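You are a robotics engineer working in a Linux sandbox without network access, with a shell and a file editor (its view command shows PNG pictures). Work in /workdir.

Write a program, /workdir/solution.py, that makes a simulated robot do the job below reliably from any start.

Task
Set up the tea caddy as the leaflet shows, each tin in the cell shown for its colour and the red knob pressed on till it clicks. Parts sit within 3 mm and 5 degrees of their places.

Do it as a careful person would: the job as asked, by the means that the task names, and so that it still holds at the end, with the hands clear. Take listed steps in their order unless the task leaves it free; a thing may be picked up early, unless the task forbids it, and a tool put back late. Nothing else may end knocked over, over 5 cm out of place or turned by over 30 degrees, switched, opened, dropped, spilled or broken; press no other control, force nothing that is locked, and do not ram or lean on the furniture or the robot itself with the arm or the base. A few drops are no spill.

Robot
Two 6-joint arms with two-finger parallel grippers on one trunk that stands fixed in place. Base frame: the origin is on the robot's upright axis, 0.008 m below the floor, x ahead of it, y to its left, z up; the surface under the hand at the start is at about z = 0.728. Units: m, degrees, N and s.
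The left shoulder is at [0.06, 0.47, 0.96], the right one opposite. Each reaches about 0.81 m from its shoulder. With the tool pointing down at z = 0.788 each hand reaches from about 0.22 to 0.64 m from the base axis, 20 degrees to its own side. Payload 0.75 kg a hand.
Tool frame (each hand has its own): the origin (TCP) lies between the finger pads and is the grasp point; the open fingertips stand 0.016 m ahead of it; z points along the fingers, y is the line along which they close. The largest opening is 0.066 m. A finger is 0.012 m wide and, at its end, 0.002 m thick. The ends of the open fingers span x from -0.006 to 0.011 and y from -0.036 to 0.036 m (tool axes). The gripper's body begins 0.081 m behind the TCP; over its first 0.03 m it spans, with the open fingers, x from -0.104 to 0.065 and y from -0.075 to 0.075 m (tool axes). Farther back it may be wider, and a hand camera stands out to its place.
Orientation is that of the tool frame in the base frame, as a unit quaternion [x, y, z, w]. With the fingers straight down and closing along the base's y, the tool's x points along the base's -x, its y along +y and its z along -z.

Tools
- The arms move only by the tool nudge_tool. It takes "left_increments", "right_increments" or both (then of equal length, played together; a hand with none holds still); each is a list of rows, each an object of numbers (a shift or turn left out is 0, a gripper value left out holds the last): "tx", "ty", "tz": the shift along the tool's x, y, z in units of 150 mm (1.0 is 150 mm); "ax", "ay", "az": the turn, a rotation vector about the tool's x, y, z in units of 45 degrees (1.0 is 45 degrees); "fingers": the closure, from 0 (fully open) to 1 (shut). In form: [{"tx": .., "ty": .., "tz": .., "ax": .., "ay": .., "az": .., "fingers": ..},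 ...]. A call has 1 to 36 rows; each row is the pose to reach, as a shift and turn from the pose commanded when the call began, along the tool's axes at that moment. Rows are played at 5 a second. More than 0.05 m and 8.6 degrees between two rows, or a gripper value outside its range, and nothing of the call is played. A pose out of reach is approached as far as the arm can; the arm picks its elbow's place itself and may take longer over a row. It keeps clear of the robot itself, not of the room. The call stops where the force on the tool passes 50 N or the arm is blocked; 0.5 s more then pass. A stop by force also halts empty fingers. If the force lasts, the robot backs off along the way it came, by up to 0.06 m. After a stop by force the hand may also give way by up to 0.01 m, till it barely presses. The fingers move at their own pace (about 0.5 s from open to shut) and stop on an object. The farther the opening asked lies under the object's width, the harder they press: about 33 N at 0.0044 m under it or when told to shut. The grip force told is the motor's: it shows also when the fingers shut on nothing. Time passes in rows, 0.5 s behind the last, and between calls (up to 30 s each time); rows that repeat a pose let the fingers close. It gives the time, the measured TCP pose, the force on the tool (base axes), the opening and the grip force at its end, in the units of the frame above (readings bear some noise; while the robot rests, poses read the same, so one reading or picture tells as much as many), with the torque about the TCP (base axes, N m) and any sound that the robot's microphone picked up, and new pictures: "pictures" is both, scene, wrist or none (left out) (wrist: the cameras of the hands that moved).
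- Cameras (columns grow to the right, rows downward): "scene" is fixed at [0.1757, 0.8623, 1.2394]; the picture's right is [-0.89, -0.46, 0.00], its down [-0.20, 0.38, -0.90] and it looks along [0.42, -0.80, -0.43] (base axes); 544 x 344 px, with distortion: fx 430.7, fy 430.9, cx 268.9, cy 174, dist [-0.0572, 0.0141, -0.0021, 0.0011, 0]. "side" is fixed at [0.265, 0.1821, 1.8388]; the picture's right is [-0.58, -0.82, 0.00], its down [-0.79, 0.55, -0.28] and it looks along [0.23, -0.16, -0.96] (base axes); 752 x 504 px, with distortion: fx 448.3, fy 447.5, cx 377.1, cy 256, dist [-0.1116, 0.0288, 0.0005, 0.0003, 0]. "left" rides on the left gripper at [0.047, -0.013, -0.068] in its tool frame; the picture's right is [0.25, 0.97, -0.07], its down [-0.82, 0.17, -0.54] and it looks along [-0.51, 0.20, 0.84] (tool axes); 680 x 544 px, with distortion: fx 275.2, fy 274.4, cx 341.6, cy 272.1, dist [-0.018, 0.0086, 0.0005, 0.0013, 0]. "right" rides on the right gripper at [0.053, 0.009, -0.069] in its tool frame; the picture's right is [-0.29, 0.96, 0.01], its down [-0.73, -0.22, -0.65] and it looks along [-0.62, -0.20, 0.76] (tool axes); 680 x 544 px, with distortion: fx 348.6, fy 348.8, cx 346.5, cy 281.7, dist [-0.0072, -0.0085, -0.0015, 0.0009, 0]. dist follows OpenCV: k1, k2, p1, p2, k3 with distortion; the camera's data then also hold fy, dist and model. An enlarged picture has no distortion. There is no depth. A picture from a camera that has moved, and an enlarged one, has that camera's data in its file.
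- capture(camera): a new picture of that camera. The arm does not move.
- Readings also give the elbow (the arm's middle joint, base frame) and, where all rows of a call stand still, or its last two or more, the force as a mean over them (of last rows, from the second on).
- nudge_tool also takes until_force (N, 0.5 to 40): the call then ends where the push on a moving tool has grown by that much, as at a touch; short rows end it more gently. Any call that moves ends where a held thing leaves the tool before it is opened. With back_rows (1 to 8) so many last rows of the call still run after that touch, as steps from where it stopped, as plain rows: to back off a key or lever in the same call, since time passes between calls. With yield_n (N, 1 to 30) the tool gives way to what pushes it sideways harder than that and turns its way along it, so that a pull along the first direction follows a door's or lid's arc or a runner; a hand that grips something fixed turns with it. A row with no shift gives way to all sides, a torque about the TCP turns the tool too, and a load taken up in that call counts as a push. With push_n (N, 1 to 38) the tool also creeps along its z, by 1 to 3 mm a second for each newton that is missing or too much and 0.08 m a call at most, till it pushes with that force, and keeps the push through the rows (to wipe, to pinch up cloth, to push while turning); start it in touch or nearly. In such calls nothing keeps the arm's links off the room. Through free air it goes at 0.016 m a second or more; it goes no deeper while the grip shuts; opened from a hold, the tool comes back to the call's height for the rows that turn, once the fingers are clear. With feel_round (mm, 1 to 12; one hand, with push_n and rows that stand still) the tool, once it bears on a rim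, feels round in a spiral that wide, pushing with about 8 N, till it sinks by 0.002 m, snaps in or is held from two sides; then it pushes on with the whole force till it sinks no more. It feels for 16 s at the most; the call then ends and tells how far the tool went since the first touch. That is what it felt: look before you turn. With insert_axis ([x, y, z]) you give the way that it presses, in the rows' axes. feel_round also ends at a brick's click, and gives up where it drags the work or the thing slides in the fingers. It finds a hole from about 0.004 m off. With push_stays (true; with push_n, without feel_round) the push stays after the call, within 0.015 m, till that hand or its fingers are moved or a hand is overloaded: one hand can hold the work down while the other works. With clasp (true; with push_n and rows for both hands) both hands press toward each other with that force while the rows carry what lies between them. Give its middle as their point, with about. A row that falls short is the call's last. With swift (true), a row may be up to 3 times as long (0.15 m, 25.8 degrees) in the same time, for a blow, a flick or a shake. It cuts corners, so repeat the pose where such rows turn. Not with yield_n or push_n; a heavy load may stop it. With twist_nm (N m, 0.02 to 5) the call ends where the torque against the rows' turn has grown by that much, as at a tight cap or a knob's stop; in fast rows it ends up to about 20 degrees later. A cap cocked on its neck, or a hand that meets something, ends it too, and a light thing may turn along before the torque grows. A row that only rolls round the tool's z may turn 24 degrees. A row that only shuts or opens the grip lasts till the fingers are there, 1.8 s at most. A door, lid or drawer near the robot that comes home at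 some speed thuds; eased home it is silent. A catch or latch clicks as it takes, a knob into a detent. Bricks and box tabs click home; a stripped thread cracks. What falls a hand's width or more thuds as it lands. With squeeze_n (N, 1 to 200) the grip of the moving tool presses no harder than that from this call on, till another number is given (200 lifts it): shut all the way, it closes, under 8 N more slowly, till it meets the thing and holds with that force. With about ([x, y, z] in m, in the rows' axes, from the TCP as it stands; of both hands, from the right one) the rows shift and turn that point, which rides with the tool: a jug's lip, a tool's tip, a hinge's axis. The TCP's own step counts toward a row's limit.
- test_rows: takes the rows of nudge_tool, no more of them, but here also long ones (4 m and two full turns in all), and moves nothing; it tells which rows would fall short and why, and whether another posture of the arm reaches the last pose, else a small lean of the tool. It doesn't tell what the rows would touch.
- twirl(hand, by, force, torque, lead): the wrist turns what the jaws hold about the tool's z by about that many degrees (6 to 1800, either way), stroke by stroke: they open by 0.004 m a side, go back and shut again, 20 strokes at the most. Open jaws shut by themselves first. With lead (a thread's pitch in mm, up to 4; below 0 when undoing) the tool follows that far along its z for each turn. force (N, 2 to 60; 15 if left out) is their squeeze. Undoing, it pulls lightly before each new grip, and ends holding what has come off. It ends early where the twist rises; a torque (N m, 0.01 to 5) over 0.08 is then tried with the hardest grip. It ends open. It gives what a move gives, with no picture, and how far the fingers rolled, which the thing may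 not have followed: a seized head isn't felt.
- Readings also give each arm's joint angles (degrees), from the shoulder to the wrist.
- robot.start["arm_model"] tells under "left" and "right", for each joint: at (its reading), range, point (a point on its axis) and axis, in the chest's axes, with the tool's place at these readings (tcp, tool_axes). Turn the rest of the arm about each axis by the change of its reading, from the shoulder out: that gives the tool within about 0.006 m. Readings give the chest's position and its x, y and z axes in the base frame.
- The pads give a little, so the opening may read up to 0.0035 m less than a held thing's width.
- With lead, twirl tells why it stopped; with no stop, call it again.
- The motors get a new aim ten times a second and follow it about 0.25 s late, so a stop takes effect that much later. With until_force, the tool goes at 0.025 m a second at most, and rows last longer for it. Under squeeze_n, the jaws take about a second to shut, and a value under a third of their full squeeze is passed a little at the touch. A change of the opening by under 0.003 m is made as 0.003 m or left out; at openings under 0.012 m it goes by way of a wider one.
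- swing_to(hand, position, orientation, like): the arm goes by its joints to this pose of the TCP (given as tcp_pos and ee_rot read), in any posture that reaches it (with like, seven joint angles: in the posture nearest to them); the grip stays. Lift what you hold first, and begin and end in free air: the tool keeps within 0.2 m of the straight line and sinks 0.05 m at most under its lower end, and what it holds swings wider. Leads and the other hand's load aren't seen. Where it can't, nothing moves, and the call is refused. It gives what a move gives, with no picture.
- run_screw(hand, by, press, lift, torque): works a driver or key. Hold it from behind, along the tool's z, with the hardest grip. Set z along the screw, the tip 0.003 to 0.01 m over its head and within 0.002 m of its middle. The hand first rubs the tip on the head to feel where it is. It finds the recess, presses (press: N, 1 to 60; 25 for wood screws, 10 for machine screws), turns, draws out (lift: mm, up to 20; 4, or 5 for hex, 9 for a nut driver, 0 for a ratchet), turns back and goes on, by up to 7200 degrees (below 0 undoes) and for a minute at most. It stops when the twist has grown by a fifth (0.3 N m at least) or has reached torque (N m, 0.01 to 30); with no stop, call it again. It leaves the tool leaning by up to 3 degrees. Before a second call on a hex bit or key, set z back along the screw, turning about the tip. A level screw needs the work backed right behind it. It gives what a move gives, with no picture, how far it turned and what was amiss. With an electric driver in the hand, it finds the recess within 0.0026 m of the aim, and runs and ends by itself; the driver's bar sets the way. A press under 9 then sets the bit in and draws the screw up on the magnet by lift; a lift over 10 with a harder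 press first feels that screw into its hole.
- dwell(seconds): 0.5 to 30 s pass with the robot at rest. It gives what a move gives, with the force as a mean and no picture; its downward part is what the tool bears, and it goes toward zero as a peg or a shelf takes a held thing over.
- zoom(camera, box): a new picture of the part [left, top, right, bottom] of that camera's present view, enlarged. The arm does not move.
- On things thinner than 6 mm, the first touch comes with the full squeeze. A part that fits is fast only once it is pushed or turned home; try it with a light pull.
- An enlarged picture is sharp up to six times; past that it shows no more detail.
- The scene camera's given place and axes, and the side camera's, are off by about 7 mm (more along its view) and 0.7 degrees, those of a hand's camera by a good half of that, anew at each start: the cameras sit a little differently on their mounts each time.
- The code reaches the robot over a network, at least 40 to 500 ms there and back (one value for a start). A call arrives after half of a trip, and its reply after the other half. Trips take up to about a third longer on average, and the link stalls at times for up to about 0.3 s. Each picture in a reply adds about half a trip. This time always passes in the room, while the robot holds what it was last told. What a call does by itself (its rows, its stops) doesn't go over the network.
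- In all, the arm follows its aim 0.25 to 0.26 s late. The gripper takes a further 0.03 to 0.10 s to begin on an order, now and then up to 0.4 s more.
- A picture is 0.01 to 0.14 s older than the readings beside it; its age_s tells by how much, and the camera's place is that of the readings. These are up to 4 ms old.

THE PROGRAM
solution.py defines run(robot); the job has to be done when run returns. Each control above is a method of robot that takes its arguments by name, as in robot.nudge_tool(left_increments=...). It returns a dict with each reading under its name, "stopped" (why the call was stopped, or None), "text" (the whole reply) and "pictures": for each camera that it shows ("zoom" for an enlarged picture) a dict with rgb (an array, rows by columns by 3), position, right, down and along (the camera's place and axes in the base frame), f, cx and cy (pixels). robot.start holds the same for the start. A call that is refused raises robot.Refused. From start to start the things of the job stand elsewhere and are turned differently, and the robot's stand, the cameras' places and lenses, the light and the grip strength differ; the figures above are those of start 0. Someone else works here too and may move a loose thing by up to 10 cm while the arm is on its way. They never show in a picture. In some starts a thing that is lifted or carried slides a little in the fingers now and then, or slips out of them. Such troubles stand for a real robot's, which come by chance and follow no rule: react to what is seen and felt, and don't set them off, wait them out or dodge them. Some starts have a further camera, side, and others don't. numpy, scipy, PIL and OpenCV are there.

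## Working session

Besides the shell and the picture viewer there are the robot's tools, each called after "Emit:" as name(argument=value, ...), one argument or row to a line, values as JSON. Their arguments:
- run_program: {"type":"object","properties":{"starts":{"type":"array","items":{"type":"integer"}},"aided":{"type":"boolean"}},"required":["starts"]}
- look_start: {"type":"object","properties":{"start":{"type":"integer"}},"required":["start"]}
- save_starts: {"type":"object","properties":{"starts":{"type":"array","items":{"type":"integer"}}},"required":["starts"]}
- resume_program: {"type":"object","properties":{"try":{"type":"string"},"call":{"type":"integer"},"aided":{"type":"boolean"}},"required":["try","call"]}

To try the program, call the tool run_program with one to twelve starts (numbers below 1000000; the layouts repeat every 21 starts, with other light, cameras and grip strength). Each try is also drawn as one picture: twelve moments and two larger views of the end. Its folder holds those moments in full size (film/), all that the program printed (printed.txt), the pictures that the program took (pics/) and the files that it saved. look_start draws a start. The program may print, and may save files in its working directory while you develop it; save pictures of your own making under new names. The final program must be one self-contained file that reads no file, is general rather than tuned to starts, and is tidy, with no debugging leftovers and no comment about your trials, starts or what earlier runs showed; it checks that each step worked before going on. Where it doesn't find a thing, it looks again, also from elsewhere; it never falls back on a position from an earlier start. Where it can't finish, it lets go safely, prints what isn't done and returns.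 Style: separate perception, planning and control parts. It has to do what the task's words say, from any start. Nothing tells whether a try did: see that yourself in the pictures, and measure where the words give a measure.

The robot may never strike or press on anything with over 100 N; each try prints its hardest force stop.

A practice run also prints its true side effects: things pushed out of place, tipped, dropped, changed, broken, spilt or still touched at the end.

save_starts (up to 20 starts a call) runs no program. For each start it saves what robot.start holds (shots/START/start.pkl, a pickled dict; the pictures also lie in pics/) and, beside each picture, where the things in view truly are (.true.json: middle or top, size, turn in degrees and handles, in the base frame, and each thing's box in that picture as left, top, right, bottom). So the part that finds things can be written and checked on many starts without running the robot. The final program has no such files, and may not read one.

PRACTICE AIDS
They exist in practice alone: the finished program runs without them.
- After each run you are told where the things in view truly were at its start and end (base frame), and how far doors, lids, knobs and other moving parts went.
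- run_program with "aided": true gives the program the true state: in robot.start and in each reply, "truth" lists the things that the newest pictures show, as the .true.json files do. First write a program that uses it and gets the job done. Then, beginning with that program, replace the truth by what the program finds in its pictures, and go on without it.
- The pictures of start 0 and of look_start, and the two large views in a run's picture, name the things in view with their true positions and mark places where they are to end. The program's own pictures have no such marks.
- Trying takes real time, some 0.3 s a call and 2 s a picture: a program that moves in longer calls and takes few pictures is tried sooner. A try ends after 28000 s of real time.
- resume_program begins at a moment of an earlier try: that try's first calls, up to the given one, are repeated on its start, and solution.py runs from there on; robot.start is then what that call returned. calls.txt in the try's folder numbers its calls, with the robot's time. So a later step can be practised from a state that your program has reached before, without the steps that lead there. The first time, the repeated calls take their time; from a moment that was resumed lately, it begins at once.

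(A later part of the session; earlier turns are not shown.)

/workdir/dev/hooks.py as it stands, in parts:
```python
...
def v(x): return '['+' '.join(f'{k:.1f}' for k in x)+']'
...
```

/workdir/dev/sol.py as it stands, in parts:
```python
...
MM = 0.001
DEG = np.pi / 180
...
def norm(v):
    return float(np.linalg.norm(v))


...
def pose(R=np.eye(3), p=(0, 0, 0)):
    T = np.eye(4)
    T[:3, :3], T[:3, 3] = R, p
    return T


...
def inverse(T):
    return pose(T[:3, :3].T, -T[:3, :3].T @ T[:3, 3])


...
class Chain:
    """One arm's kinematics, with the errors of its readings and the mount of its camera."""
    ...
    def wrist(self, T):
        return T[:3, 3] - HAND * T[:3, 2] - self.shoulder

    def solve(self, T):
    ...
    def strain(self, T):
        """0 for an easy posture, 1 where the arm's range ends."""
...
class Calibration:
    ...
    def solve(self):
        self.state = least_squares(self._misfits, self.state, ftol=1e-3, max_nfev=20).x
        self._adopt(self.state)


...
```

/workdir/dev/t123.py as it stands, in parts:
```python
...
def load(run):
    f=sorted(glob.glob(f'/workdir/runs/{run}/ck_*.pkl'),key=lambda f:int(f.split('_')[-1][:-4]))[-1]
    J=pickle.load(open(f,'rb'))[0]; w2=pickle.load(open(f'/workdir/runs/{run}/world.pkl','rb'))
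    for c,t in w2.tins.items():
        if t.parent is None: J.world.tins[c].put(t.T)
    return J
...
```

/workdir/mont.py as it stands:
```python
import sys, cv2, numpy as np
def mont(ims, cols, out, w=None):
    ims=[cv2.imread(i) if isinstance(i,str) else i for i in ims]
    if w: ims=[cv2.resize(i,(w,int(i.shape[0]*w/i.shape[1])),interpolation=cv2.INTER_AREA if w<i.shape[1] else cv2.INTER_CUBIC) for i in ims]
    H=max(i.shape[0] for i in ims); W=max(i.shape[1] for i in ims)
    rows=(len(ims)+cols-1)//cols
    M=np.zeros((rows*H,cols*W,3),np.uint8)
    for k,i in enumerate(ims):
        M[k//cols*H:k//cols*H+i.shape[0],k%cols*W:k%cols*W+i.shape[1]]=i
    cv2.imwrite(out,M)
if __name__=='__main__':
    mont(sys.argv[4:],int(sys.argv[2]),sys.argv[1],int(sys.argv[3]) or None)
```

View /workdir/v/a.png

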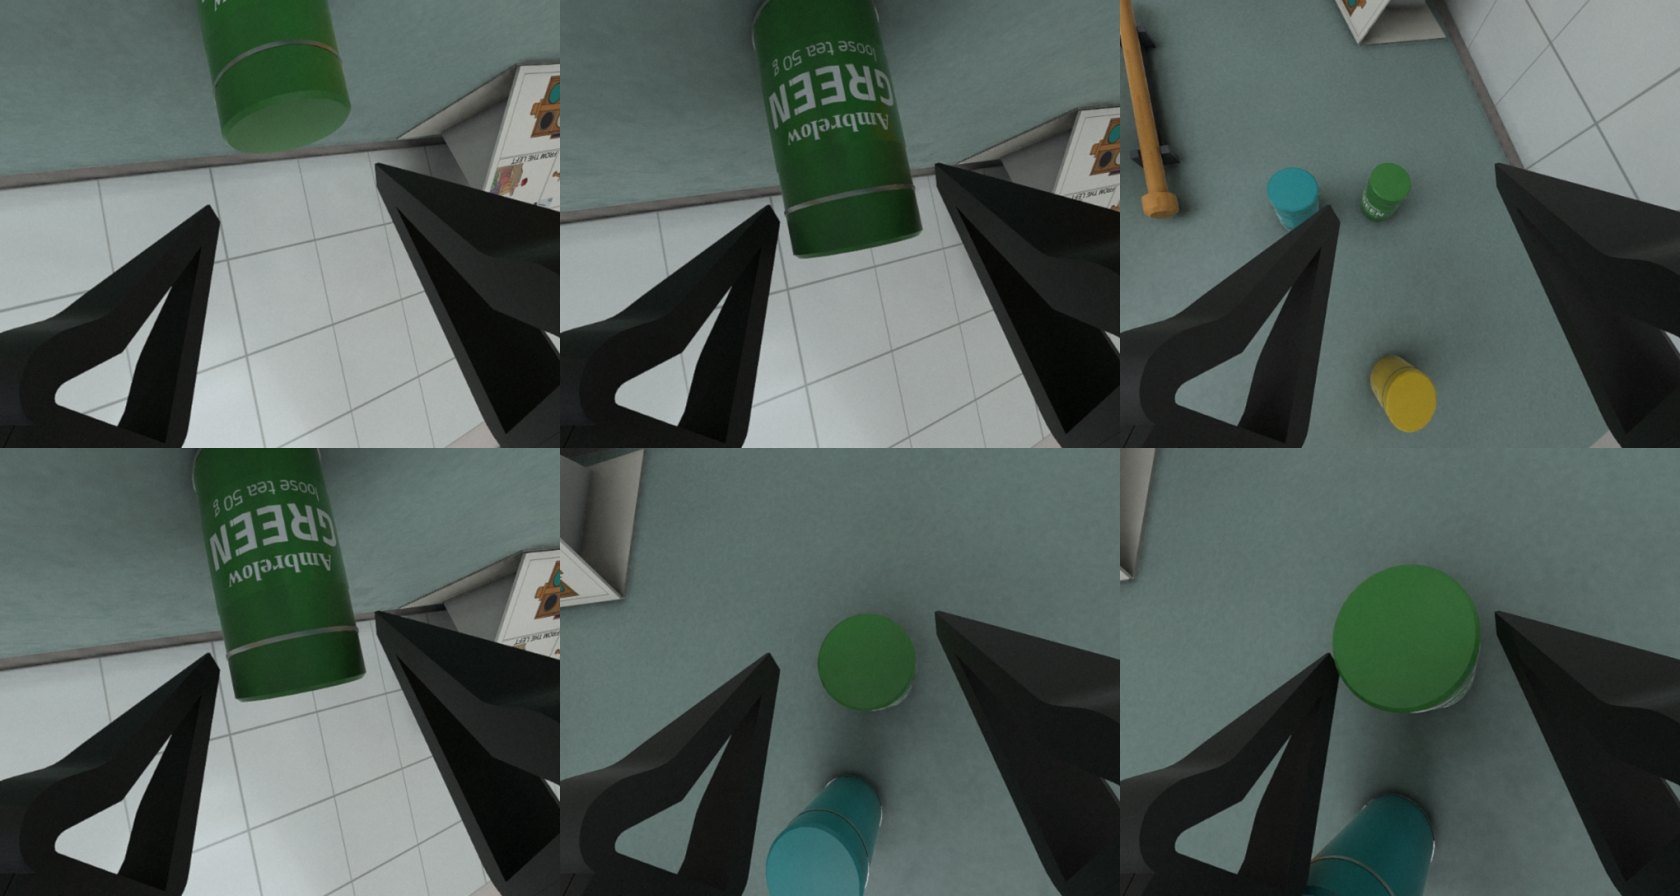

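```bash
cd /workdir/dev && sed -n 1,30p t121.py; sed -n 1,20p t123.py; cat ../runs/071_start445/pics/709_right.json; echo; ls ../shots | tr '\n' ' '; sed -n '/    def track(/,/^    def [a-z_]*(self, views, b/p' ../src/g_tracking.py | head -70; grep -n "trim" ../src/*.py | cut -c1-170
```

```text
from hooks import *
J=ck('044_start316',558); w=J.world; P=J.planner; R=J.right; tin=w.tins['black']
def lay(x,y,az):
    r=thickness_of(tin)/2
    tin.put(shift((x,y,w.table+r))@pose(turn(Z*az*DEG)@turn(Y*np.pi/2))@shift(-tin.shape.centre*tin.scale))
if __name__=='__main__':
    print([(b.name,v(b.middle/MM)) for b in w.small], w.table, tin.scale, R.chain.shoulder)
    lay(.695,-.10,105); print(tr(plan_access,P,R,tin,[R]))
    src=source_of(tin); ob=P.obstacles(None,(tin,)); rows=[]
    for (c,g),lean in zip(grips_on(tin),range(-175,180,10)):
        for k,T in enumerate(spun(tin.T,48)):
            G_=T@g
            if G_[2,2]>0: continue
            s=R.chain.strain(G_)
            if s<2.2:
                gap=ob.gap(P.ghost(R,G_,src.width).outer,.02)
                if gap>-.004: rows.append((round(s,2),round(gap/MM,1),lean,k,v(G_[:3,2]*10),v(G_[:3,1]*10),round(R.chain.strain(shift(src.way_out)@G_),2)))
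    for r in sorted(rows)[:16]: print(r)
from hooks import *
def load(run):
    f=sorted(glob.glob(f'/workdir/runs/{run}/ck_*.pkl'),key=lambda f:int(f.split('_')[-1][:-4]))[-1]
    J=pickle.load(open(f,'rb'))[0]; w2=pickle.load(open(f'/workdir/runs/{run}/world.pkl','rb'))
    for c,t in w2.tins.items():
        if t.parent is None: J.world.tins[c].put(t.T)
    return J
if __name__=='__main__':
  for run,c in(('068_start11','yellow'),('068_start4','black')):
    J=load(run); P,R,tin=J.planner,J.right,J.world.tins[c]; src=source_of(tin); ob=P.obstacles(None,(tin,)); rows=[]; C=R.chain
    ob.floor=np.clip(tin.bottom,ob.floor-.005,ob.floor)
    print(run,v(tin.middle/MM),v(tin.T[:3,2]*10),'table',round(J.world.table,4),round(tin.bottom,4),'lim',v(C.limits[1]/DEG),v(C.limits[2]/DEG),'off',v(C.offsets/DEG),'leads',v(R.leads[1]/DEG),'L',UPPER_ARM,FOREARM,HAND)
    for cost,g in grips_on(tin):
        for k,T in enumerate(src.poses):
            A=T@g
            if A[2,2]<0 and C.strain(A)<1.25:
                gap=ob.gap(P.ghost(R,A,src.width).outer,.02); q=C.readings_for(A)
                if gap>-.002: rows.append('%.2f up %.2f gap %.1f cost %.1f reach %.0f q2 %.1f aim2 %.1f lean %.0f'%(C.strain(A),C.strain(shift(src.way_out)@A),gap/MM,cost,norm(C.wrist(A))/MM,q[1]/DEG,(R.neutral(q)+R.leads[1])[1]/DEG,np.arccos(-A[2,2])/DEG))
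    print(*sorted(rows)[:10],sep='\n')
{"position": [0.6265, -0.1604, 0.8164], "right": [-0.3057, 0.9363, 0.173], "down": [0.1073, -0.1466, 0.9833], "along": [0.946, 0.3191, -0.0557], "f": 313.7, "cx": 344.6, "cy": 266.8, "fy": 312.7, "dist": [-0.017, 0.0028, 0.0011, 0.0017, 0], "model": "radial", "age_s": 0.043}
0 1 10 1000 11 12 123456 13 14 15 16 17 18 19 2 20 2001 21 213 22 26 3 30002 38 4 400003 42 43 47 5 500004 59 6 63 64 654321 7 77777 8 84 9 999     def track(self, views, loose, optional=(), least=0.4):
        """Update the loose bodies from the views; all but the optional ones have to show."""
        def trial(wider):
            fit = self.fit(views, {body: wider * spread for body, spread in loose.items()})
            fit.undo()
            return fit, np.array([fit.confidence(body) for body in needed] + [1])

        needed, expected = [body for body in loose if body not in optional], {body: body.local for body in loose}
        best, shares = trial(1)
        if shares.min() <= 0.7:
            fit, wide = trial(3)
            better = shares.min() < least or wide.sum() > shares.sum() + 0.1 or fit.evidence() > 1.15 * best.evidence()
            if better and wide.min() >= least:
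                best, shares = fit, wide
        if shares.min() < least:
            raise Unseen(needed[shares.argmin()])
        best.redo()
        for arm in self.arms:
            arm.adopt_trim()
        for body, local in expected.items():
            vertices = body.shape.vertices
            if body.parent and np.abs(apply(local, vertices) - apply(body.local, vertices)).max() > 2 * MM:
                self.prefer(views, body, local, 0.25 * loose[body])

    def evidence_for(self, views, part, local, spread, rounds=(1, 0.4)):
        """How well the part fits the views from this pose on, and the pose that it ends in."""
        before, part.local = part.local, local
        fit = Fit([(view, part) for view in views], [*self.world.known, self.world.trunk], {part: spread(part)}, rounds)
        found, part.local = part.local, before
        return fit.evidence(), found

    def prefer(self, views, part, local, spread):
        """A wide search may end on a neighbouring edge; take this other pose if it fits the views better."""
        options = [self.evidence_for(views, part, start, lambda _: spread) for start in (part.local, local)]
        part.local = max(options, key=lambda option: option[0])[1]

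    def lies_otherwise(self, views, part):
        """Try all the ways in which a tin or the knob can rest where it is; tell whether another one fits better."""
        def weigh(T, spread):
            evidence, T = self.evidence_for(views, part, T, lambda b: spread_about(b, shift(b.middle), spread),
                                            (1, 0.5, 0.15))
            return evidence * plausibility(views, self.world, part, T), T

        spot = shift((*part.middle[:2], self.world.table))
        ([standing], spread), (lying, lying_spread) = stances_of(part)
        options = [weigh(spot @ T, spread) for T in (standing, part.flipped(standing))]
        most, best = max(options + [weigh(spot @ T, lying_spread) for T in lying], key=lambda option: option[0])
        otherwise = best[:3, 2] @ part.T[:3, 2] < 0.95 and most > max(1.1 * weigh(part.T, spread)[0], FAIRLY)
        part.put(best if otherwise else part.T)
        return otherwise

    def gone(self, views, bodies, update=False):
../src/d_kinematics.py:88:    """The bodies of an arm at one moment. trim is what a picture has added to the tool's pose."""
../src/d_kinematics.py:91:        self.chain, self.q, self.width, self.trim = chain, q, width, pose()
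../src/d_kinematics.py:102:        self.tool.local, self.camera.local = tool @ self.trim, self.chain.mount
../src/g_tracking.py:41:        """Fit the loose bodies with the dividers that stand in them, and trim the poses of the hands that look."""
../src/g_tracking.py:67:            arm.adopt_trim()
../src/i_control.py:53:    def adopt_trim(self):
../src/i_control.py:54:        self.trim = inverse(self.chain.forward(self.q + self.chain.error(self.q))) @ self.tool.local
../src/i_control.py:58:        poses = [T @ inverse(self.trim) for T in steps_between(self.tool.T, goal, step)]
../src/j_skills.py:75:        arm.trim = pose()
../src/j_skills.py:295:                rig.follow({arm: [arm.chain.readings_for(T @ hold @ inverse(arm.trim)) for T in poses]
```

Emit:
save_starts(
  starts=[445,440],
)

```text
shots/445: start.pkl, pics/000_scene.true.json, pics/000_right.true.json, pics/000_left.true.json, pics/000_side.true.json
shots/440: start.pkl, pics/000_scene.true.json, pics/000_right.true.json, pics/000_left.true.json, pics/000_side.true.json
```

```bash
cd /workdir/dev && cat > t126.py <<'EOF'
from hooks import *
import json
for s,lo,hi in ((445,695,780),(440,0,999)):
    st=pickle.load(open(f'/workdir/shots/{s}/start.pkl','rb')); C=Chain('right',st); print(s,'limits',np.round(C.limits/DEG).tolist())
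    for f in sorted(glob.glob(f'/workdir/runs/071_start{s}/pics/*_right.json'),key=lambda f:int(f.split('/')[-1].split('_')[0])):
        n=int(f.split('/')[-1].split('_')[0]); d=json.load(open(f))
        T=pose(Rotation.from_matrix(np.array([d['right'],d['down'],d['along']]).T).as_matrix(),d['position'])@inverse(C.mount)
        if lo<n<hi and C.strain(T)>.6: print(n,v(T[:3,3]/MM),'reach %.1f'%(norm(C.wrist(T))/MM),np.round(C.solve(T)/DEG,1),'strain %.2f'%C.strain(T))
EOF
python3 t126.py; grep -h "offs" ../runs/06[78]_start4/*.txt | head -4 | cut -c1-300; sed -n 30,50p ../src/g_tracking.py; sed -n '/^def spread_about/,/^def /p;/^def spreads/,/^def /p' ../src/*.py
```

```text
445 limits [[-175.0, 175.0], [-104.0, 70.0], [2.0, 178.0], [-175.0, 175.0], [12.0, 126.0], [-175.0, 175.0]]
702 [716.4 -134.3 854.9] reach 591.1 [26.5 63.3 36.6  4.1 32.8 -6.3] strain 0.84
709 [712.5 -130.4 809.9] reach 588.3 [26.9 66.6 38.9  4.5 27.  -7.3] strain 0.97
721 [713.5 -128.6 857.4] reach 590.4 [27.  62.8 37.2  4.1 32.3 -6.1] strain 0.81
726 [713.4 -130.8 809.8] reach 588.8 [26.8 66.8 38.5  5.  27.1 -6.9] strain 0.99
738 [715.1 -129.8 855.7] reach 591.7 [26.9 63.5 36.   3.6 32.9 -6. ] strain 0.86
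740 [713.0 -129.9 811.8] reach 589.1 [26.9 66.7 38.3  4.7 27.5 -6.9] strain 0.97
753 [714.5 -130.1 857.1] reach 591.8 [26.9 63.4 36.   3.8 33.5 -6.2] strain 0.86
756 [714.3 -131.2 811.7] reach 588.5 [26.9 66.6 38.7  3.9 26.7 -6.4] strain 0.97
769 [710.2 -130.2 854.1] reach 592.0 [  31.    63.8   35.8  -22.    36.  -151.5] strain 0.87
776 [709.8 -130.3 805.8] reach 591.1 [  31.    68.1   36.6  -24.9   31.3 -147.9] strain 1.10
440 limits [[-175.0, 175.0], [-104.0, 70.0], [2.0, 178.0], [-175.0, 175.0], [12.0, 126.0], [-175.0, 175.0]]
311 [713.8 -213.3 841.0] reach 590.2 [ 16.   62.6  37.3  26.8  47.6 -42.8] strain 0.81
319 [717.1 -214.5 799.2] reach 591.7 [ 15.7  67.3  36.1  28.8  44.5 -45.7] strain 1.03
334 [717.2 -211.6 795.7] reach 579.9 [ 15.1  64.8  44.9  41.8  36.  -58.8] strain 0.82
458 [724.2 -317.1 842.4] reach 591.3 [  18.7   61.7   36.4  -24.2   56.2 -137.4] strain 0.84
462 [725.5 -313.6 798.6] reach 590.2 [  18.9   65.5   37.3  -25.5   51.4 -135.2] strain 0.88
530 [247.9 106.5 903.8] reach 584.8 [73.  50.  41.5 -3.4 77.5 11.9] strain 0.63
792 [205.9 119.2 976.9] reach 585.7 [78.1 43.5 40.8 -6.2 78.6 31.5] strain 0.66
797 [205.9 119.2 977.0] reach 585.7 [78.1 43.5 40.9 -6.2 78.6 31.5] strain 0.66
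        views = [View(self.robot.capture(camera=arm.name)["pictures"][arm.name], arm.camera, masks)]
        if focus is not None:
            pixels, size = views[0].project(focus), views[0].size
            half = size / 2 * max(np.max((np.ptp(pixels, axis=0) + 50) / size), 0.25)
            if half[0] < 0.33 * size[0] and views[0].holds(pixels).any():
                middle = np.clip((pixels.min(0) + pixels.max(0)) / 2, half, size - half)
                box = [int(v) for v in np.r_[middle - half, middle + half]]
                views.append(View(self.robot.zoom(camera=arm.name, box=box)["pictures"]["zoom"], arm.camera, masks))
        return views

    def fit(self, views, loose, rounds=(1.0, 0.5, 0.2, 0.06)):
        """Fit the loose bodies with the dividers that stand in them, and trim the poses of the hands that look."""
        bodies = [*loose,
                  *(b for b in self.world.known if b.shape in (SHORT, LONG) and b.parent in loose and b not in loose)]
        looking = [arm for arm in self.arms if any(view.camera is arm.camera for view in views)]
        hands = {arm.tool: spreads(1.0, 0.3) for arm in looking}
        return Fit(list(itertools.product(views, bodies)), [*self.world.known, self.world.trunk],
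                   {**loose, **hands}, rounds)

    def track(self, views, loose, optional=(), least=0.4):
        """Update the loose bodies from the views; all but the optional ones have to show."""
def spread_about(body, T, spread):
    """The body's twists for spreads that are given about another pose."""
    A = inverse(body.T) @ T
    R = A[:3, :3]
    return np.block([[R, np.cross(A[:3, 3], R.T).T], [0 * R, R]]) * spread


# =============================================================================
# Perception: finding the things, and reading the leaflet
# =============================================================================

# For each colour, the ranges of log(red / green), log(green / blue) and log(brightness / the table's).
LIT = (-1.2, 9)
TONES = {
    "oak": ((0.26, 0.44), (0.38, 0.8), LIT), "birch": ((0.1, 0.19), (0.19, 0.34), LIT),
    "blue": ((-0.2, 0.15), (-1.6, -0.6), LIT), "red": ((0.78, 1.5), (-0.25, 0.6), LIT),
    "orange": ((0.56, 0.8), (0.4, 1.4), LIT), "yellow": ((0.05, 0.28), (0.85, 2.0), LIT),
    "green": ((-0.9, -0.4), (0.42, 0.95), LIT), "teal": ((-1.4, -0.6), (-0.12, 0.1), LIT),
    "purple": ((0.33, 0.75), (-1.2, -0.55), LIT), "white": ((0.01, 0.02), (0.02, 0.03), (0.2, 9)),
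    "black": ((-0.01, 0), (-0.06, -0.02), (-9, -0.35)), "grey": ((0, 0), (0, 0), (-9, -0.45)),
}
CLEARLY, FAIRLY, FAINTLY = 0.8, 0.6, 0.35   # how well a thing's edges fit the pictures
LYING = pose(turn(Y * np.pi / 2))


def resemblance(tones, colour):
def spreads(shifts, turns):
    """Spreads for a fit, from mm and degrees."""
    return np.r_[np.ones(3) * shifts * MM, np.ones(3) * turns * DEG]


class Shot:
    """A hand camera's picture, with both arms as they stood."""

    def __init__(self, picture, arm, other):
        self.picture = picture
        self.limb, self.other = (Limb(a.chain, a.q, a.width) for a in (arm, other))
        self.view = View(picture, self.limb.camera, self.limb.fingers + self.other.bodies)

    def refresh(self):
        self.limb.place()
        self.other.place()


def calibrate_mount(chain, shots):
```

```bash
cd /workdir && cat dev/hooks.py | cut -c1-260; sed -n 1,27p dev/live.py | cut -c1-260; sed -n 57,90p dev/live.py | cut -c1-260; ls runs/070_start19 | head -20
```

```text
import sys,pickle,glob,time,traceback,functools
import sol; from truthy import *
sys.path.insert(0,'/workdir'); from mont import mont
np.set_printoptions(suppress=True,linewidth=200,precision=1)
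_l=open('/workdir/dev/lib.py').read(); exec(_l[_l.index('def draw'):])
class G: forces=[]; n=0; t=0; log=None; truth=None; pics=True; dump=False; job=None
def log(*a): print(f'{G.n} {G.t:.0f}s',*a,file=G.log,flush=True)
def v(x): return '['+' '.join(f'{k:.1f}' for k in x)+']'
U=spreads(1,1)
class Proxy:
    def __init__(s,r): s.r=r; s.start=r.start; s.Refused=r.Refused
    def __getattr__(s,k):
        if k.startswith('__'): raise AttributeError(k)
        def f(**kw):
            G.n+=1; r=getattr(s.r,k)(**kw); G.t=r.get('time',G.t)
            if r.get('truth'): G.truth=r['truth']
            odd=[l for l in r.get('text','').split('\n') if l and not l.startswith(('left_','right_','time','chest','truth')) and 'allow a turn' not in l]
            if odd and k in('nudge_tool','swing_to','dwell'): log('!!',str(odd)[:300],r.get('left_tcp_pos'),r.get('right_tcp_pos'))
            return r
        return f
    def __reduce__(s): return (int,())
def wrapm(cls,name,after=None,before=None):
    f=getattr(cls,name)
    @functools.wraps(f)
    def g(self,*a,**k):
        c=before(self,*a,**k) if before else None
        r=f(self,*a,**k)
        if after: after(self,r,c,*a,**k)
        return r
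    setattr(cls,name,g)
def a_play(rig,r,c,aims,widths=None,**k):
    who=[f.name for f in traceback.extract_stack()[:-2] if f.name not in('g','follow')][-1]
    for a in aims: log('   .',who,a.name[0],len(aims[a]),v(a.tool.p/MM),'over',v((a.chain.forward(a.aim)-a.chain.forward(a.neutral(a.q)))[:3,3]/MM),'w',round(a.width/MM,1),'F',v(rig.reply[a.name+'_force']))
wrapm(Rig,'play',a_play)
def a_settle(rig,r,n,arm,goal,within=0,points=PINCH,*a,**k): log('  settle',G.n-n,v(np.reshape(apply(arm.tool.T,points)-apply(goal,points),(-1,3)).mean(0)/MM),v(difference(goal,arm.tool.T)[3:]/DEG))
wrapm(Rig,'settle',a_settle,lambda *a,**k:G.n)
def a_feed(rig,r,n,arm,goal,way,point=PINCH,*a,**k): log('  feed',G.n-n,v((apply(arm.tool.T,point)-apply(goal,point))/MM))
wrapm(Rig,'feed',a_feed,lambda *a,**k:G.n)
def a_fit(eyes,fit,c,views,loose,*a,**k):
    who=[f.name for f in traceback.extract_stack()[:-2] if f.name not in('g','track')][-1]
    log('  fit',who,*[f'| {f.name} {"%d %.2f"%fit.support(f) if f in loose else ""} {v(difference(s,f.local)/U)}' for f,s in zip(fit.frames,fit.starts)])
    if G.dump or G.pics and min(fit.support(b)[1] for b in loose)<.4 and who!='find_in_hand': pickle.dump((views,list(loose),eyes.world),open(f'dump_{G.n:04d}.pkl','wb'))
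    if G.pics: mont([draw(x,fit) for x in views],min(len(views),3),f'fit_{G.n:04d}.jpg')
wrapm(Eyes,'fit',a_fit)
def announce(name):
    def before(job,*a,**k): log(name.upper(),*[x.name for x in a if hasattr(x,'name')])
    wrapm(Job,name,None,before)
def checkpoint(job,step):
    pickle.dump((job,step,G.n),open(f'ck_{G.t:.1f}_{G.n}.pkl','wb')); log('CHECKPOINT',step)
def begin(robot):
    G.log=open('log.txt','w'); P=Proxy(robot); step=0
    if type(robot).__name__=='Mock': G.job=robot.job; G.job.rig.robot=P; G.n=0; return P,G.job,1
    if robot.start.get('time',1)>0:
        for f in sorted(glob.glob(f'/workdir/runs/*/ck_{robot.start["time"]:.1f}_*.pkl'))[::-1]:
            job,step,G.n=pickle.load(open(f,'rb'))
            if norm(np.subtract(job.rig.reply['left_tcp_pos'],robot.start['left_tcp_pos']))<.002: break
        [a.__dict__.setdefault('taken',None) for a in job.arms]; job.rig.robot=job.eyes.robot=P; job.world.trunk.shape=TRUNK
        for b in job.world.things:
            b.shape={'caddy':CADDY,'knob':KNOB,'rod':ROD,'card':CARD,'short divider':SHORT,'long divider':LONG,'rack':RACK,"rod's rest":REST}.get(b.name,TIN)
    else: job=Job(P)
    G.job=job; return P,job,step

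import copyreg
_S={id(getattr(sol,n)):n for n in 'CADDY KNOB ROD CARD SHORT LONG RACK REST TIN TRUNK'.split()}
def _shape(n): return getattr(sol,n)
def _red(s): return (_shape,(_S[id(s)],)) if id(s) in _S else object.__reduce_ex__(s,2)
for _c in(Blocks,Turned): copyreg.pickle(_c,_red)
def ck(run,n):
    return pickle.load(open(glob.glob(f'/workdir/runs/{run}/ck_*_{n}.pkl')[0],'rb'))[0]
def tr(f,*a):
    try: r=f(*a); return getattr(r,'cost',r is not None)
    except Trouble as e: return str(e)
from hooks import *
for n in ['survey','carry','slot_in','stand_in','park','slide','watch','thread_rod','fit_knob','touch','take','let_go','review','recover','check_tins','slip_on','lay_down','squeeze_handle','give_up']: announce(n)
def where(e): return '<'.join(f.name for f in traceback.extract_tb(e.__traceback__)[::-1] if 'sol.py' in f.filename and f.name!='attempt')
_ca=sol.calibrate_arms
def ca(chains,shots,w): pickle.dump((shots,),open('shots.pkl','wb')); return _ca(chains,shots,w)
sol.calibrate_arms=ca
def pr(s):
    e=sys.exc_info()[1]; s=re.sub(r'stopped in row.*left the tool.*','DROP',s); s=f'{G.n} {s[:90]} '+(where(e)[:32] if e and s[0]=='T' else ''); log('PRINT',s); print(s.replace("isn't where it was expected","unseen").replace('Trouble: the','').replace('Trouble
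sol.print=pr
def a_gone(eyes,r,c,views,bodies,update=False):
    if r or update: log('  gone',[b.name for b in r],'of',len(bodies))
    if r and G.pics and views: pickle.dump((views,bodies,eyes.world),open(f'gone_{G.n:04d}.pkl','wb')); mont([draw(x,bodies=eyes.world.known) for x in views],min(len(views),3),f'gone_{G.n:04d}.jpg')
wrapm(Eyes,'gone',a_gone)
_sup=Fit.support
def sup(s,*a,**k):
    r=_sup(s,*a,**k)
    if sys._getframe(1).f_code.co_name=='gone' and s.frames[0].name=='rack': log('  rackgone',sum(e.proof.sum() for e in s.edges),'%d %.2f'%r,v(difference(s.starts[0],s.frames[0].local)/U))
    return r
Fit.support=sup
wrapm(Search,'accept',lambda s,r,c,b:log('  found',b.name,v(b.p/MM),v(rotvec(b.T[:3,:3])/DEG)))
wrapm(Job,'leave_seated',lambda j,r,c,m,*a:log('SEATED',m.part.name,v(r/U)))
import os,json,re
CFG=json.load(open('/workdir/dev/plan.json')).get((re.findall(r'start(\d+)',os.getcwd()) or [''])[-1],{})
_follow=Rig.follow
def follow(rig,paths,widths=None):
    st=[f.name for f in traceback.extract_stack()]
    for arm,path in paths.items():
def run(robot):
    P,job,step=begin(robot); mock=type(robot).__name__=='Mock'
    try:
        if step==0: job.attempt(job.survey); job.world.caddy.put(job.world.caddy.T@shift(CFG.get('alias',0)*MM*X))
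        if step<=1: job.plan=[(n,getattr(a,'func',a).__name__,getattr(a,'args',()),p) for n,a,p in job.steps()]
        for k in range(max(step,1),len(job.plan)+1):
            if k not in CFG.get('steps',[k]): continue
            if not mock and k>step: job.rig._call(P.dwell,seconds=.5); checkpoint(job,k)
            n,a,args,p=job.plan[k-1]
            for s in CFG.get('shove',[]):
                if s[0]==k: job.attempt(partial(shove,job,p,s[1]),p)
            job.attempt(partial(getattr(job,a),*args),p)
        for k in CFG.get('regrip',[]):
            t=job.world.tins[job.order[k]]; log('TESTREGRIP',t.name); job.attempt(partial(job.lower_tin,t,job.world.seats(TIN)[k]),t)
        if CFG.get('regrip'): job.attempt(partial(job.check_tins,(2.2,2.5))); job.attempt(job.clear_hands)
        print('DONE',G.n,end=' ')
    except Trouble as e: print('GAVE UP',end=' '); job.give_up()
    except Exception as e: log(traceback.format_exc()); print('CRASH',traceback.format_exc()[-400:])
    if not mock: pickle.dump(job.world,open('world.pkl','wb'))
    if G.truth and not mock:
        try: judge(robot,job.world)
        except Exception as e: print('nojudge',repr(e)[:60])
def judge(robot,w):
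    tr={}
    for c in robot.start['pictures']:
        for t in robot.capture(camera=c).get('truth',[]): tr[t['name']+str(t['centre'])]=t
    nm=lambda n:{'tea caddy':'caddy','tea menu card':'card','caddy handle':'rod','handle knob':'knob'}.get(n,NAMES.get(n.split()[0],'')+' tin' if 'tin' in n else n)
    B=[b for b in w.group(w.caddy) if any(nm(t['name'])==b.name for t in tr.values())]
    Q=np.array([min((np.array(t['centre']) for t in tr.values() if nm(t['name'])==b.name),key=lambda c:norm(c-b.middle)) for b in B])
    P=apply(inverse(w.caddy.T),[b.middle for b in B]); p,q=P-P.mean(0),Q-Q.mean(0)
    a=np.arctan2(np.cross(q,p)[:,2].sum(),(q*p)[:,:2].sum()); L=q@turn(Z*a).T; ref=[k for k,b in enumerate(B) if b.shape in(CADDY,SHORT,LONG)]
    W=np.array([min((apply(T,b.shape.centre*b.scale) for T in w.seats(b.shape)),key=lambda c:norm(c-m),default=m) for b,m in zip(B,P)])
    L+=(W-L)[ref].mean(0); T=[k for k,b in enumerate(B) if b.shape is TIN]
    for k,b in enumerate(B): log('JUDGE',b.name,'true',v((L-W)[k]/MM),'belief',v((P-W)[k]/MM))
calls.txt
ck_95.9_43.pkl
dump_0117.pkl
film
film.png
fit_0045.jpg
fit_0047.jpg
fit_0051.jpg
fit_0053.jpg
fit_0076.jpg
fit_0078.jpg
fit_0085.jpg
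fit_0106.jpg
fit_0111.jpg
fit_0117.jpg
fit_0129.jpg
fit_0132.jpg
fit_0134.jpg
fit_0148.jpg
fit_0157.jpg
```

```bash
cd /workdir && python3 - <<'EOF'
import glob,re,numpy as np,os
rows=[]
for f in sorted(glob.glob('runs/0[3-7]*/log.txt')):
    last={}
    for l in open(f):
        m=re.match(r'(\d+) \d+s\s+fit (\w+) \| (\w+) tin (\d+) ([\d.]+) \[([^\]]*)\] \| hand\s+\[([^\]]*)\]\s*$',l)
        if m: last=dict(n=int(m[1]),who=m[2],c=m[3],sup=(int(m[4]),float(m[5])),d=np.array(m[6].split(),float),h=np.array(m[7].split(),float),prev=last if last and last['n']==int(m[1]) else None)
        elif ' TAKE ' in l and 'tin' in l and last: rows.append((f,last)); last={}
print(len(rows))
d=np.array([np.linalg.norm(r['d'][:2]) for f,r in rows]); print(np.percentile(d,[50,90,97,99,100]))
for f,r in rows:
    if np.linalg.norm(r['d'][:2])>2.2: print(f.split('/')[1],r['n'],r['c'],r['sup'],r['d'],r['h'],'wide' if r['prev'] else '',os.path.exists(f.replace('log.txt','fit_%04d.jpg'%r['n'])))
EOF
grep -h "reach its place" runs/*/log.txt | cut -c1-140 | sort | uniq | head -20
```

```text
1567
[0.2        0.5        1.07829581 3.61457912 9.37443332]
032_start11 362 purple (0, 0.8) [ 4.  -1.  -0.9  0.   0.3 -0. ] [-0.2  0.1 -0.7  0.  -0.2 -0. ] wide True
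032_start4 472 green (0, 0.8) [ 8.  -4.3 -0.3 -0.2  0.1  0. ] [ 0.3  0.3 -0.6 -0.1  0.   0.1] wide True
039_start232 485 black (0, 0.8) [ 7.1 -3.  -0.5  0.   0.   0. ] [ 0.2  0.2 -0.6 -0.   0.  -0. ] wide True
039_start235 514 green (0, 0.8) [ 6.5 -2.9  0.2 -0.   0.2 -0. ] [ 0.5  0.2 -0.3 -0.  -0.1  0. ] wide True
039_start237 844 black (0, 0.8) [ 5.7 -0.6  1.3  0.   0.1  0. ] [ 1.   0.1  0.   0.  -0.  -0. ] wide True
041_start261 402 purple (59, 0.43) [ 3.2  1.  -0.5  0.1 -0.  -0. ] [ 0.1 -0.1 -0.2  0.   0.  -0. ] wide True
042_start276 653 red (85, 0.55) [ 2.9  0.2 -2.8  0.3  3.8  0. ] [-0.  -0.  -0.3  0.  -0.2 -0. ] wide True
042_start279 501 white (12, 0.22) [ 0.7 -3.   2.7  0.3 -0.  -0. ] [ 0.3  0.2  1.8  0.2  0.  -0. ] wide True
042_start281 685 green (90, 0.56) [-2.5 -0.2  0.7  0.3  1.5 -0. ] [-0.   0.  -0.2 -0.  -0.1  0. ] wide True
042_start284 436 purple (0, 0.8) [ 5.  -1.7 -0.7  0.   0.3 -0. ] [-0.   0.1 -0.6 -0.  -0.2  0. ] wide True
042_start284 721 yellow (0, 0.8) [ 6.8 -3.2  0.2  0.1 -0.1  0. ] [ 0.4  0.2 -0.3  0.   0.1 -0. ] wide True
043_start296 358 orange (0, 0.8) [ 2.8 -0.8 -0.5  0.   0.4 -0. ] [-0.   0.1 -0.4  0.  -0.3 -0. ] wide True
043_start299 437 orange (77, 0.53) [-1.5  1.9 -0.1  1.9 -0.8 -0. ] [-0.  -0.1  0.1  0.   0.  -0.1] wide True
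043_start306 657 green (93, 0.53) [ 3.  -0.9 -3.  -0.6  3.   0. ] [-0.   0.1 -0.3 -0.  -0.2  0. ] wide True
044_start316 666 red (77, 0.36) [ 3.  -0.1 -2.2  0.3  2.5  0. ] [ 0.   0.  -0.3  0.  -0.1 -0. ] wide True
044_start319 703 green (0, 0.8) [ 7.1 -3.5 -0.5 -0.1  0.1  0. ] [ 0.1  0.3 -0.6 -0.1 -0.   0.1] wide True
044_start327 657 red (61, 0.38) [ 4.9 -1.3  0.2  0.4  0.5 -0. ] [ 0.2  0.1 -0.3  0.   0.  -0. ] wide True
059_start368 415 purple (0, 0.8) [ 3.6 -2.1 -0.3 -0.   0.5 -0. ] [ 0.1  0.2 -0.4 -0.  -0.3  0. ] wide True
063_start403 547 black (0, 0.8) [ 8.  -3.  -0.7  0.   0.2  0. ] [ 0.   0.2 -0.8 -0.  -0.1  0. ] wide True
064_start394 794 orange (0, 0.8) [ 8.1  0.   0.5  0.   0.2 -0. ] [ 0.6  0.  -0.4  0.  -0.  -0. ] wide True
064_start394 995 orange (0, 0.8) [ 9.2  1.8  0.6 -0.1  0.1 -0. ] [ 0.7 -0.1 -0.4 -0.   0.   0.1] wide True
064_start395 1001 black (0, 0.8) [ 8.5 -3.2  1.   0.3  0.1  0. ] [ 0.9  0.2 -0.3  0.1  0.  -0.1] wide True
064_start396 952 black (0, 0.8) [ 7.6 -1.8  2.3  0.1  0.1  0. ] [ 1.7  0.1  0.2  0.   0.  -0. ] wide True
064_start397 783 black (0, 0.8) [ 3.3  0.4 -0.   0.1  0.1 -0. ] [ 0.1 -0.  -0.2  0.  -0.  -0. ] wide True
068_start11 162 yellow (0, 0.8) [8.8 2.1 0.3 0.2 0.2 0. ] [ 0.6 -0.2 -0.4  0.1 -0.  -0.1] wide True
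105 186s PRINT 105 Trouble: the right hand can't reach its place. line<move_by<withdraw<fetch<lowe
110 186s PRINT 110 Trouble: the right hand can't reach its place. line<move_by<withdraw<fetch<lowe
110 199s PRINT 110 Trouble: the right hand can't reach its place. line<move_by<withdraw<fetch<lowe
113 235s PRINT 113 Trouble: the left hand can't reach its place. line<settle<insert<slot_in
121 211s PRINT 121 Trouble: the right hand can't reach its place. line<move_by<withdraw<fetch<lowe
156 261s PRINT 156 Trouble: the right hand can't reach its place. line<move_by<withdraw<fetch<lowe
179 359s PRINT 179 Trouble: the left hand can't reach its place. line<settle<reach_for<pick<pass_
238 394s PRINT 238 Trouble: the right hand can't reach its place. line<move_by<withdraw<fetch<park
334 547s PRINT 334 Trouble: the left hand can't reach its place. line<settle<reach_for<pick<fetch
411 708s PRINT 411 Trouble: the right hand can't reach its place. line<settle<reach_for<pick<fetch
662 1209s PRINT 662 Trouble: the right hand can't reach its place. line<settle<reach_for<pick<fetch
94 172s PRINT 94 Trouble: the right hand can't reach its place. line<move_by<withdraw<fetch<park
```

```bash
cd /workdir && sed -n '/^class Edges/,/^def spread_about/p' src/e_vision.py; for x in "032_start4 472" "039_start235 514" "044_start319 703" "064_start394 995" "064_start395 1001" "063_start403 547"; do set -- $x; echo "== $x"; grep -A5 -m1 "^$2 .*fit reach_for" runs/$1/log.txt | grep -v "   \. " | cut -c1-150; done; python3 mont.py v/a.png 3 560 runs/032_start4/fit_0472.jpg runs/064_start394/fit_0995.jpg runs/063_start403/fit_0547.jpg
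```

```text
class Edges:
    """The edge samples of one body that one view should show, and the colour step expected at each."""

    def __init__(self, view, body, scene):
        self.view, self.body = view, body
        eye, R = view.camera.p, body.T[:3, :3]
        samples = np.vstack([body.shape.paint, body.shape.edge_samples(body.inside(eye))])
        points, out = body.outside(samples[:, 0]), samples[:, 2] @ R.T
        pixels = view.project(points)
        across = np.linalg.norm(np.cross(samples[:, 1] @ R.T, unit(points - eye)), axis=1)
        keep = np.flatnonzero(view.holds(pixels, 4) & (across > 0.3))
        travelled = np.cumsum(np.minimum(np.linalg.norm(np.diff(pixels[keep], axis=0, prepend=0), axis=1), 7)) // 7
        keep = keep[np.diff(travelled, prepend=-1) > 0]
        scene = list(scene) + view.masks
        keep = keep[first_hits(eye, points[keep] + 0.2 * MM * out[keep], scene)[0] > 1]
        samples, points, out = samples[keep], points[keep], out[keep]
        aside = unit(np.cross(samples[:, 1] @ R.T, points - eye))
        aside *= np.where((aside * out).sum(1) < 0, -1, 1)[:, None]
        pixel = np.linalg.norm(points - eye, axis=1, keepdims=True) / view.focal[0]
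        behind = first_hits(eye, points + 2.5 * pixel * aside, scene)[1]
        behind[keep < len(body.shape.paint)] = -2
        palette = [b.colour for b in scene] + ["white", "table"]
        self.step = np.array(CHROMA[body.colour]) - np.array([CHROMA[colour] for colour in palette])[behind]
        self.darker = (body.colour in DARK_COLOURS) - np.isin(palette, DARK_COLOURS).astype(int)[behind]
        self.outline = (np.linalg.norm(self.step, axis=1) > 0.1) | (self.darker != 0) | (body.shape is RACK)
        unforeseen = (np.array([b.shape is TRUNK for b in scene] + [False, True])[behind]
                      & ~meets_table(eye, points - eye))
        shaded = body.shape is KNOB and body.parent is not None
        self.leniency = np.where(unforeseen, 0.5, GLOSS.get(body.shape, 0.15 * shaded))
        if body.shape is TIN and R[2, 2] > 0.7:   # its side mirrors the table, so only its lid counts as outline
            self.outline &= samples[:, 0, 2] > (TIN_HEIGHT - 2) * MM
        self.proof = self.outline & ~unforeseen
        self.local, self.along, self.aside = samples[:, 0], samples[:, 1], aside @ R
        self.weight = np.where(behind == -2, 4, 1)   # a tin's band tells which end is up

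    def __len__(self):
        return len(self.local)

    def place(self):
        """Project the samples; `pull` is how a point's movement shifts its edge in the picture."""
        view, R = self.view, self.body.T[:3, :3]
        self.points = self.body.outside(self.local)
        self.pixels = view.project(self.points)
        slopes = np.stack([view.project(self.points + 1e-5 * d) - self.pixels for d in np.eye(3)], -1) / 1e-5
        self.tangent = unit(np.einsum("nij,nj->ni", slopes, self.along @ R.T))
        self.normal = self.tangent[:, ::-1] * (1, -1)
        self.pull = np.einsum("ni,nij->nj", self.normal, slopes)
        flip = np.where((self.pull * (self.aside @ R.T)).sum(1) < 0, -1, 1)[:, None]
        self.normal, self.pull = self.normal * flip, self.pull * flip

    def candidates(self, reach, count=5):
        """Offsets (px along the normal) and weights of the likeliest picture edges near each sample."""
        offsets = np.arange(-reach - 3, reach + 4)
        line = self.pixels[:, None] + offsets[:, None] * self.normal[:, None]
        profile = np.mean([self.view.colours(line + a * self.tangent[:, None]) for a in (-3, -1.5, 0, 1.5, 3)],
                          axis=0, dtype=np.float32)
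        change = profile[:, 4:-2] - profile[:, 2:-4]
        light = change.mean(2)
        slope = np.sqrt(light ** 2 + 2 * ((change - light[..., None]) ** 2).sum(2))
        inner, outer = (profile[:, :-6] + profile[:, 1:-5]) / 2, (profile[:, 6:] + profile[:, 5:-1]) / 2
        contrast = slope / ((inner + outer).mean(2) / 2 + 25)
        expected = self.step[:, None]
        size = np.linalg.norm(expected, axis=2)
        found = chroma(inner) - chroma(outer)
        share = np.clip((found * expected).sum(2) / (size ** 2 + 1e-6), 0.7, 1.2)
        misfit = np.linalg.norm(found - share[..., None] * expected, axis=2) / (0.16 + 0.12 * size)
        rise = self.darker[:, None] * np.log((outer.max(2) + 6) / (inner.max(2) + 6))
        likeness = np.exp(-misfit ** 2 / 2) * np.where(self.darker[:, None] == 0, 1, np.clip(rise / 0.4, 0, 1))
        weight = contrast ** 2 / (contrast ** 2 + 0.1 ** 2) * np.maximum(likeness, self.leniency[:, None])
        before, after = np.roll(slope, 1, 1), np.roll(slope, -1, 1)
        weight *= (slope >= before) & (slope > after) & self.view.holds(line[:, 3:-3])
        weight[:, [0, -1]] = 0
        where = offsets[3:-3] + np.clip((before - after) / (2 * np.minimum(before + after - 2 * slope, -1e-6)), -1, 1)
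        best = np.argsort(-weight, axis=1)[:, :count]
        return np.take_along_axis(where, best, 1), np.take_along_axis(weight, best, 1)


class Fit:
    """Moves the loose frames until the bodies' edges lie on the edges in the views.

    sights are pairs of a view and a body. loose maps a frame to how far it may be off: six spreads
    (shift, turn, in its own axes) or a matrix whose columns are independent twists.
    """

    def __init__(self, sights, scene, loose, rounds=(1.0, 0.35, 0.08)):
        self.frames = list(loose)
        self.spreads = [np.diag(s) if np.ndim(s) == 1 else s for s in loose.values()]
        self.starts = [f.local.copy() for f in self.frames]
        self.cuts = np.cumsum([0] + [s.shape[1] for s in self.spreads])
        self.state = np.zeros(self.cuts[-1])
        self.covariance = np.eye(len(self.state))
        self.edges = []
        for width in rounds:
            self.edges = [e for e in (Edges(v, b, scene) for v, b in sights) if len(e)]
            if self.edges:
                self._settle(width)

    def _jacobian(self, edges):
        columns = []
        for frame, spread in zip(self.frames, self.spreads):
            sign = int(edges.body.rides_on(frame)) - int(edges.view.camera.rides_on(frame))
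            T = frame.T
            moment = np.cross(edges.points - T[:3, 3], edges.pull)
            columns.append(sign * np.c_[edges.pull @ T[:3, :3], moment @ T[:3, :3]] @ spread)
        return np.hstack(columns)

    def _settle(self, width):
        """Softly assign picture edges to samples, ever more narrowly, and solve for the state."""
        parts = []
        for edges in self.edges:
            edges.place()
            J = self._jacobian(edges)
            blur = np.clip(width * np.linalg.norm(J, axis=1), 1.2, 30)
            parts.append((J, blur, *edges.candidates(int(2.2 * np.percentile(blur, 80)) + 2), edges.outline))
        J, blur, offsets, weights, outline = (np.concatenate(p) for p in zip(*parts))
        start = self.state.copy()
        for narrowing in np.geomspace(1, 0.2, 10):
            sigma = np.maximum(blur * narrowing, 0.8)
            gaps = offsets - (J @ (self.state - start))[:, None]
            belief = weights * np.exp(-0.5 * (gaps / sigma[:, None]) ** 2)
            total = belief.sum(1)
            aim = (belief * offsets).sum(1) / (total + 1e-9)
            trust = total / (total + 0.15) * np.where(outline, 1, 0.6 / sigma) / (2.5 + 0.5 * sigma ** 2)
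            information = J.T @ (J * trust[:, None]) + np.eye(len(start))
            self.state = np.linalg.solve(information, J.T @ (trust * (aim + J @ start)))
        self.covariance = np.linalg.inv(information)
        gaps = offsets - (J @ (self.state - start))[:, None]
        matched = ((np.abs(gaps) < 1.6) & (weights > 0.08)).any(1)
        evidence = np.log1p((weights * np.exp(-gaps ** 2 / 2)).sum(1) / 0.15)
        ends = np.cumsum([len(e) for e in self.edges])[:-1]
        for edges, found, weight in zip(self.edges, np.split(matched, ends), np.split(evidence, ends)):
            edges.matched, edges.evidence = found, weight
        self._write(self.state)

    def _write(self, state):
        for k, frame in enumerate(self.frames):
            frame.local = self.starts[k] @ twist(self.spreads[k] @ state[self.cuts[k]:self.cuts[k + 1]])

    def undo(self):
        self._write(0 * self.state)

    def redo(self):
        self._write(self.state)

    def evidence(self):
        """How well the samples lie on edges, on average."""
        return sum(e.evidence @ e.weight for e in self.edges) / (15 + sum(e.weight.sum() for e in self.edges))

    def support(self, body=None, inner=False):
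        """How many outline samples (or inner ones too) found their edge, and their share in the weakest direction."""
        edges = [e for e in self.edges if body is None or e.body.rides_on(body)]
        pulls = unit(np.vstack([e.pull[e.proof | inner] for e in edges] + [np.zeros((0, 3))]))
        found = pulls[np.concatenate([e.matched[e.proof | inner] for e in edges] + [np.zeros(0, bool)])]
        shares = np.linalg.solve(pulls.T @ pulls + 3 * np.eye(3), found.T @ found + 2.4 * np.eye(3))
        return len(found), float(np.linalg.eigvals(shares).real.min())

    def confidence(self, body):
        """The body's support, by all of its edges where too little of its outline shows."""
        count, share = self.support(body, sum(e.proof.sum() for e in self.edges if e.body.rides_on(body)) < 16)
        return share * (count >= 8)


def spread_about(body, T, spread):
== 032_start4 472
472 709s   fit reach_for | green tin 0 0.80 [-0.1 -0.2 -0.1 0.0 0.0 -0.0] | hand  [-0.4 0.1 -0.2 0.0 -0.0 -0.1]
472 709s   fit reach_for | green tin 0 0.80 [8.0 -4.3 -0.3 -0.2 0.1 0.0] | hand  [0.3 0.3 -0.6 -0.1 0.0 0.1]
472 709s   settle 0 [-0.3 -0.2 -0.1] [-0.0 0.1 0.0]
472 709s TAKE right green tin
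== 039_start235 514
514 759s   fit reach_for | green tin 0 0.80 [0.2 0.1 -0.0 0.0 -0.0 -0.0] | hand  [-0.1 -0.1 -0.2 0.0 0.1 -0.0]
514 759s   fit reach_for | green tin 0 0.80 [6.5 -2.9 0.2 -0.0 0.2 -0.0] | hand  [0.5 0.2 -0.3 -0.0 -0.1 0.0]
517 762s   settle 3 [-0.7 -0.3 -0.5] [-0.1 0.2 -0.3]
== 044_start319 703
== 064_start394 995
== 064_start395 1001
== 063_start403 547
```

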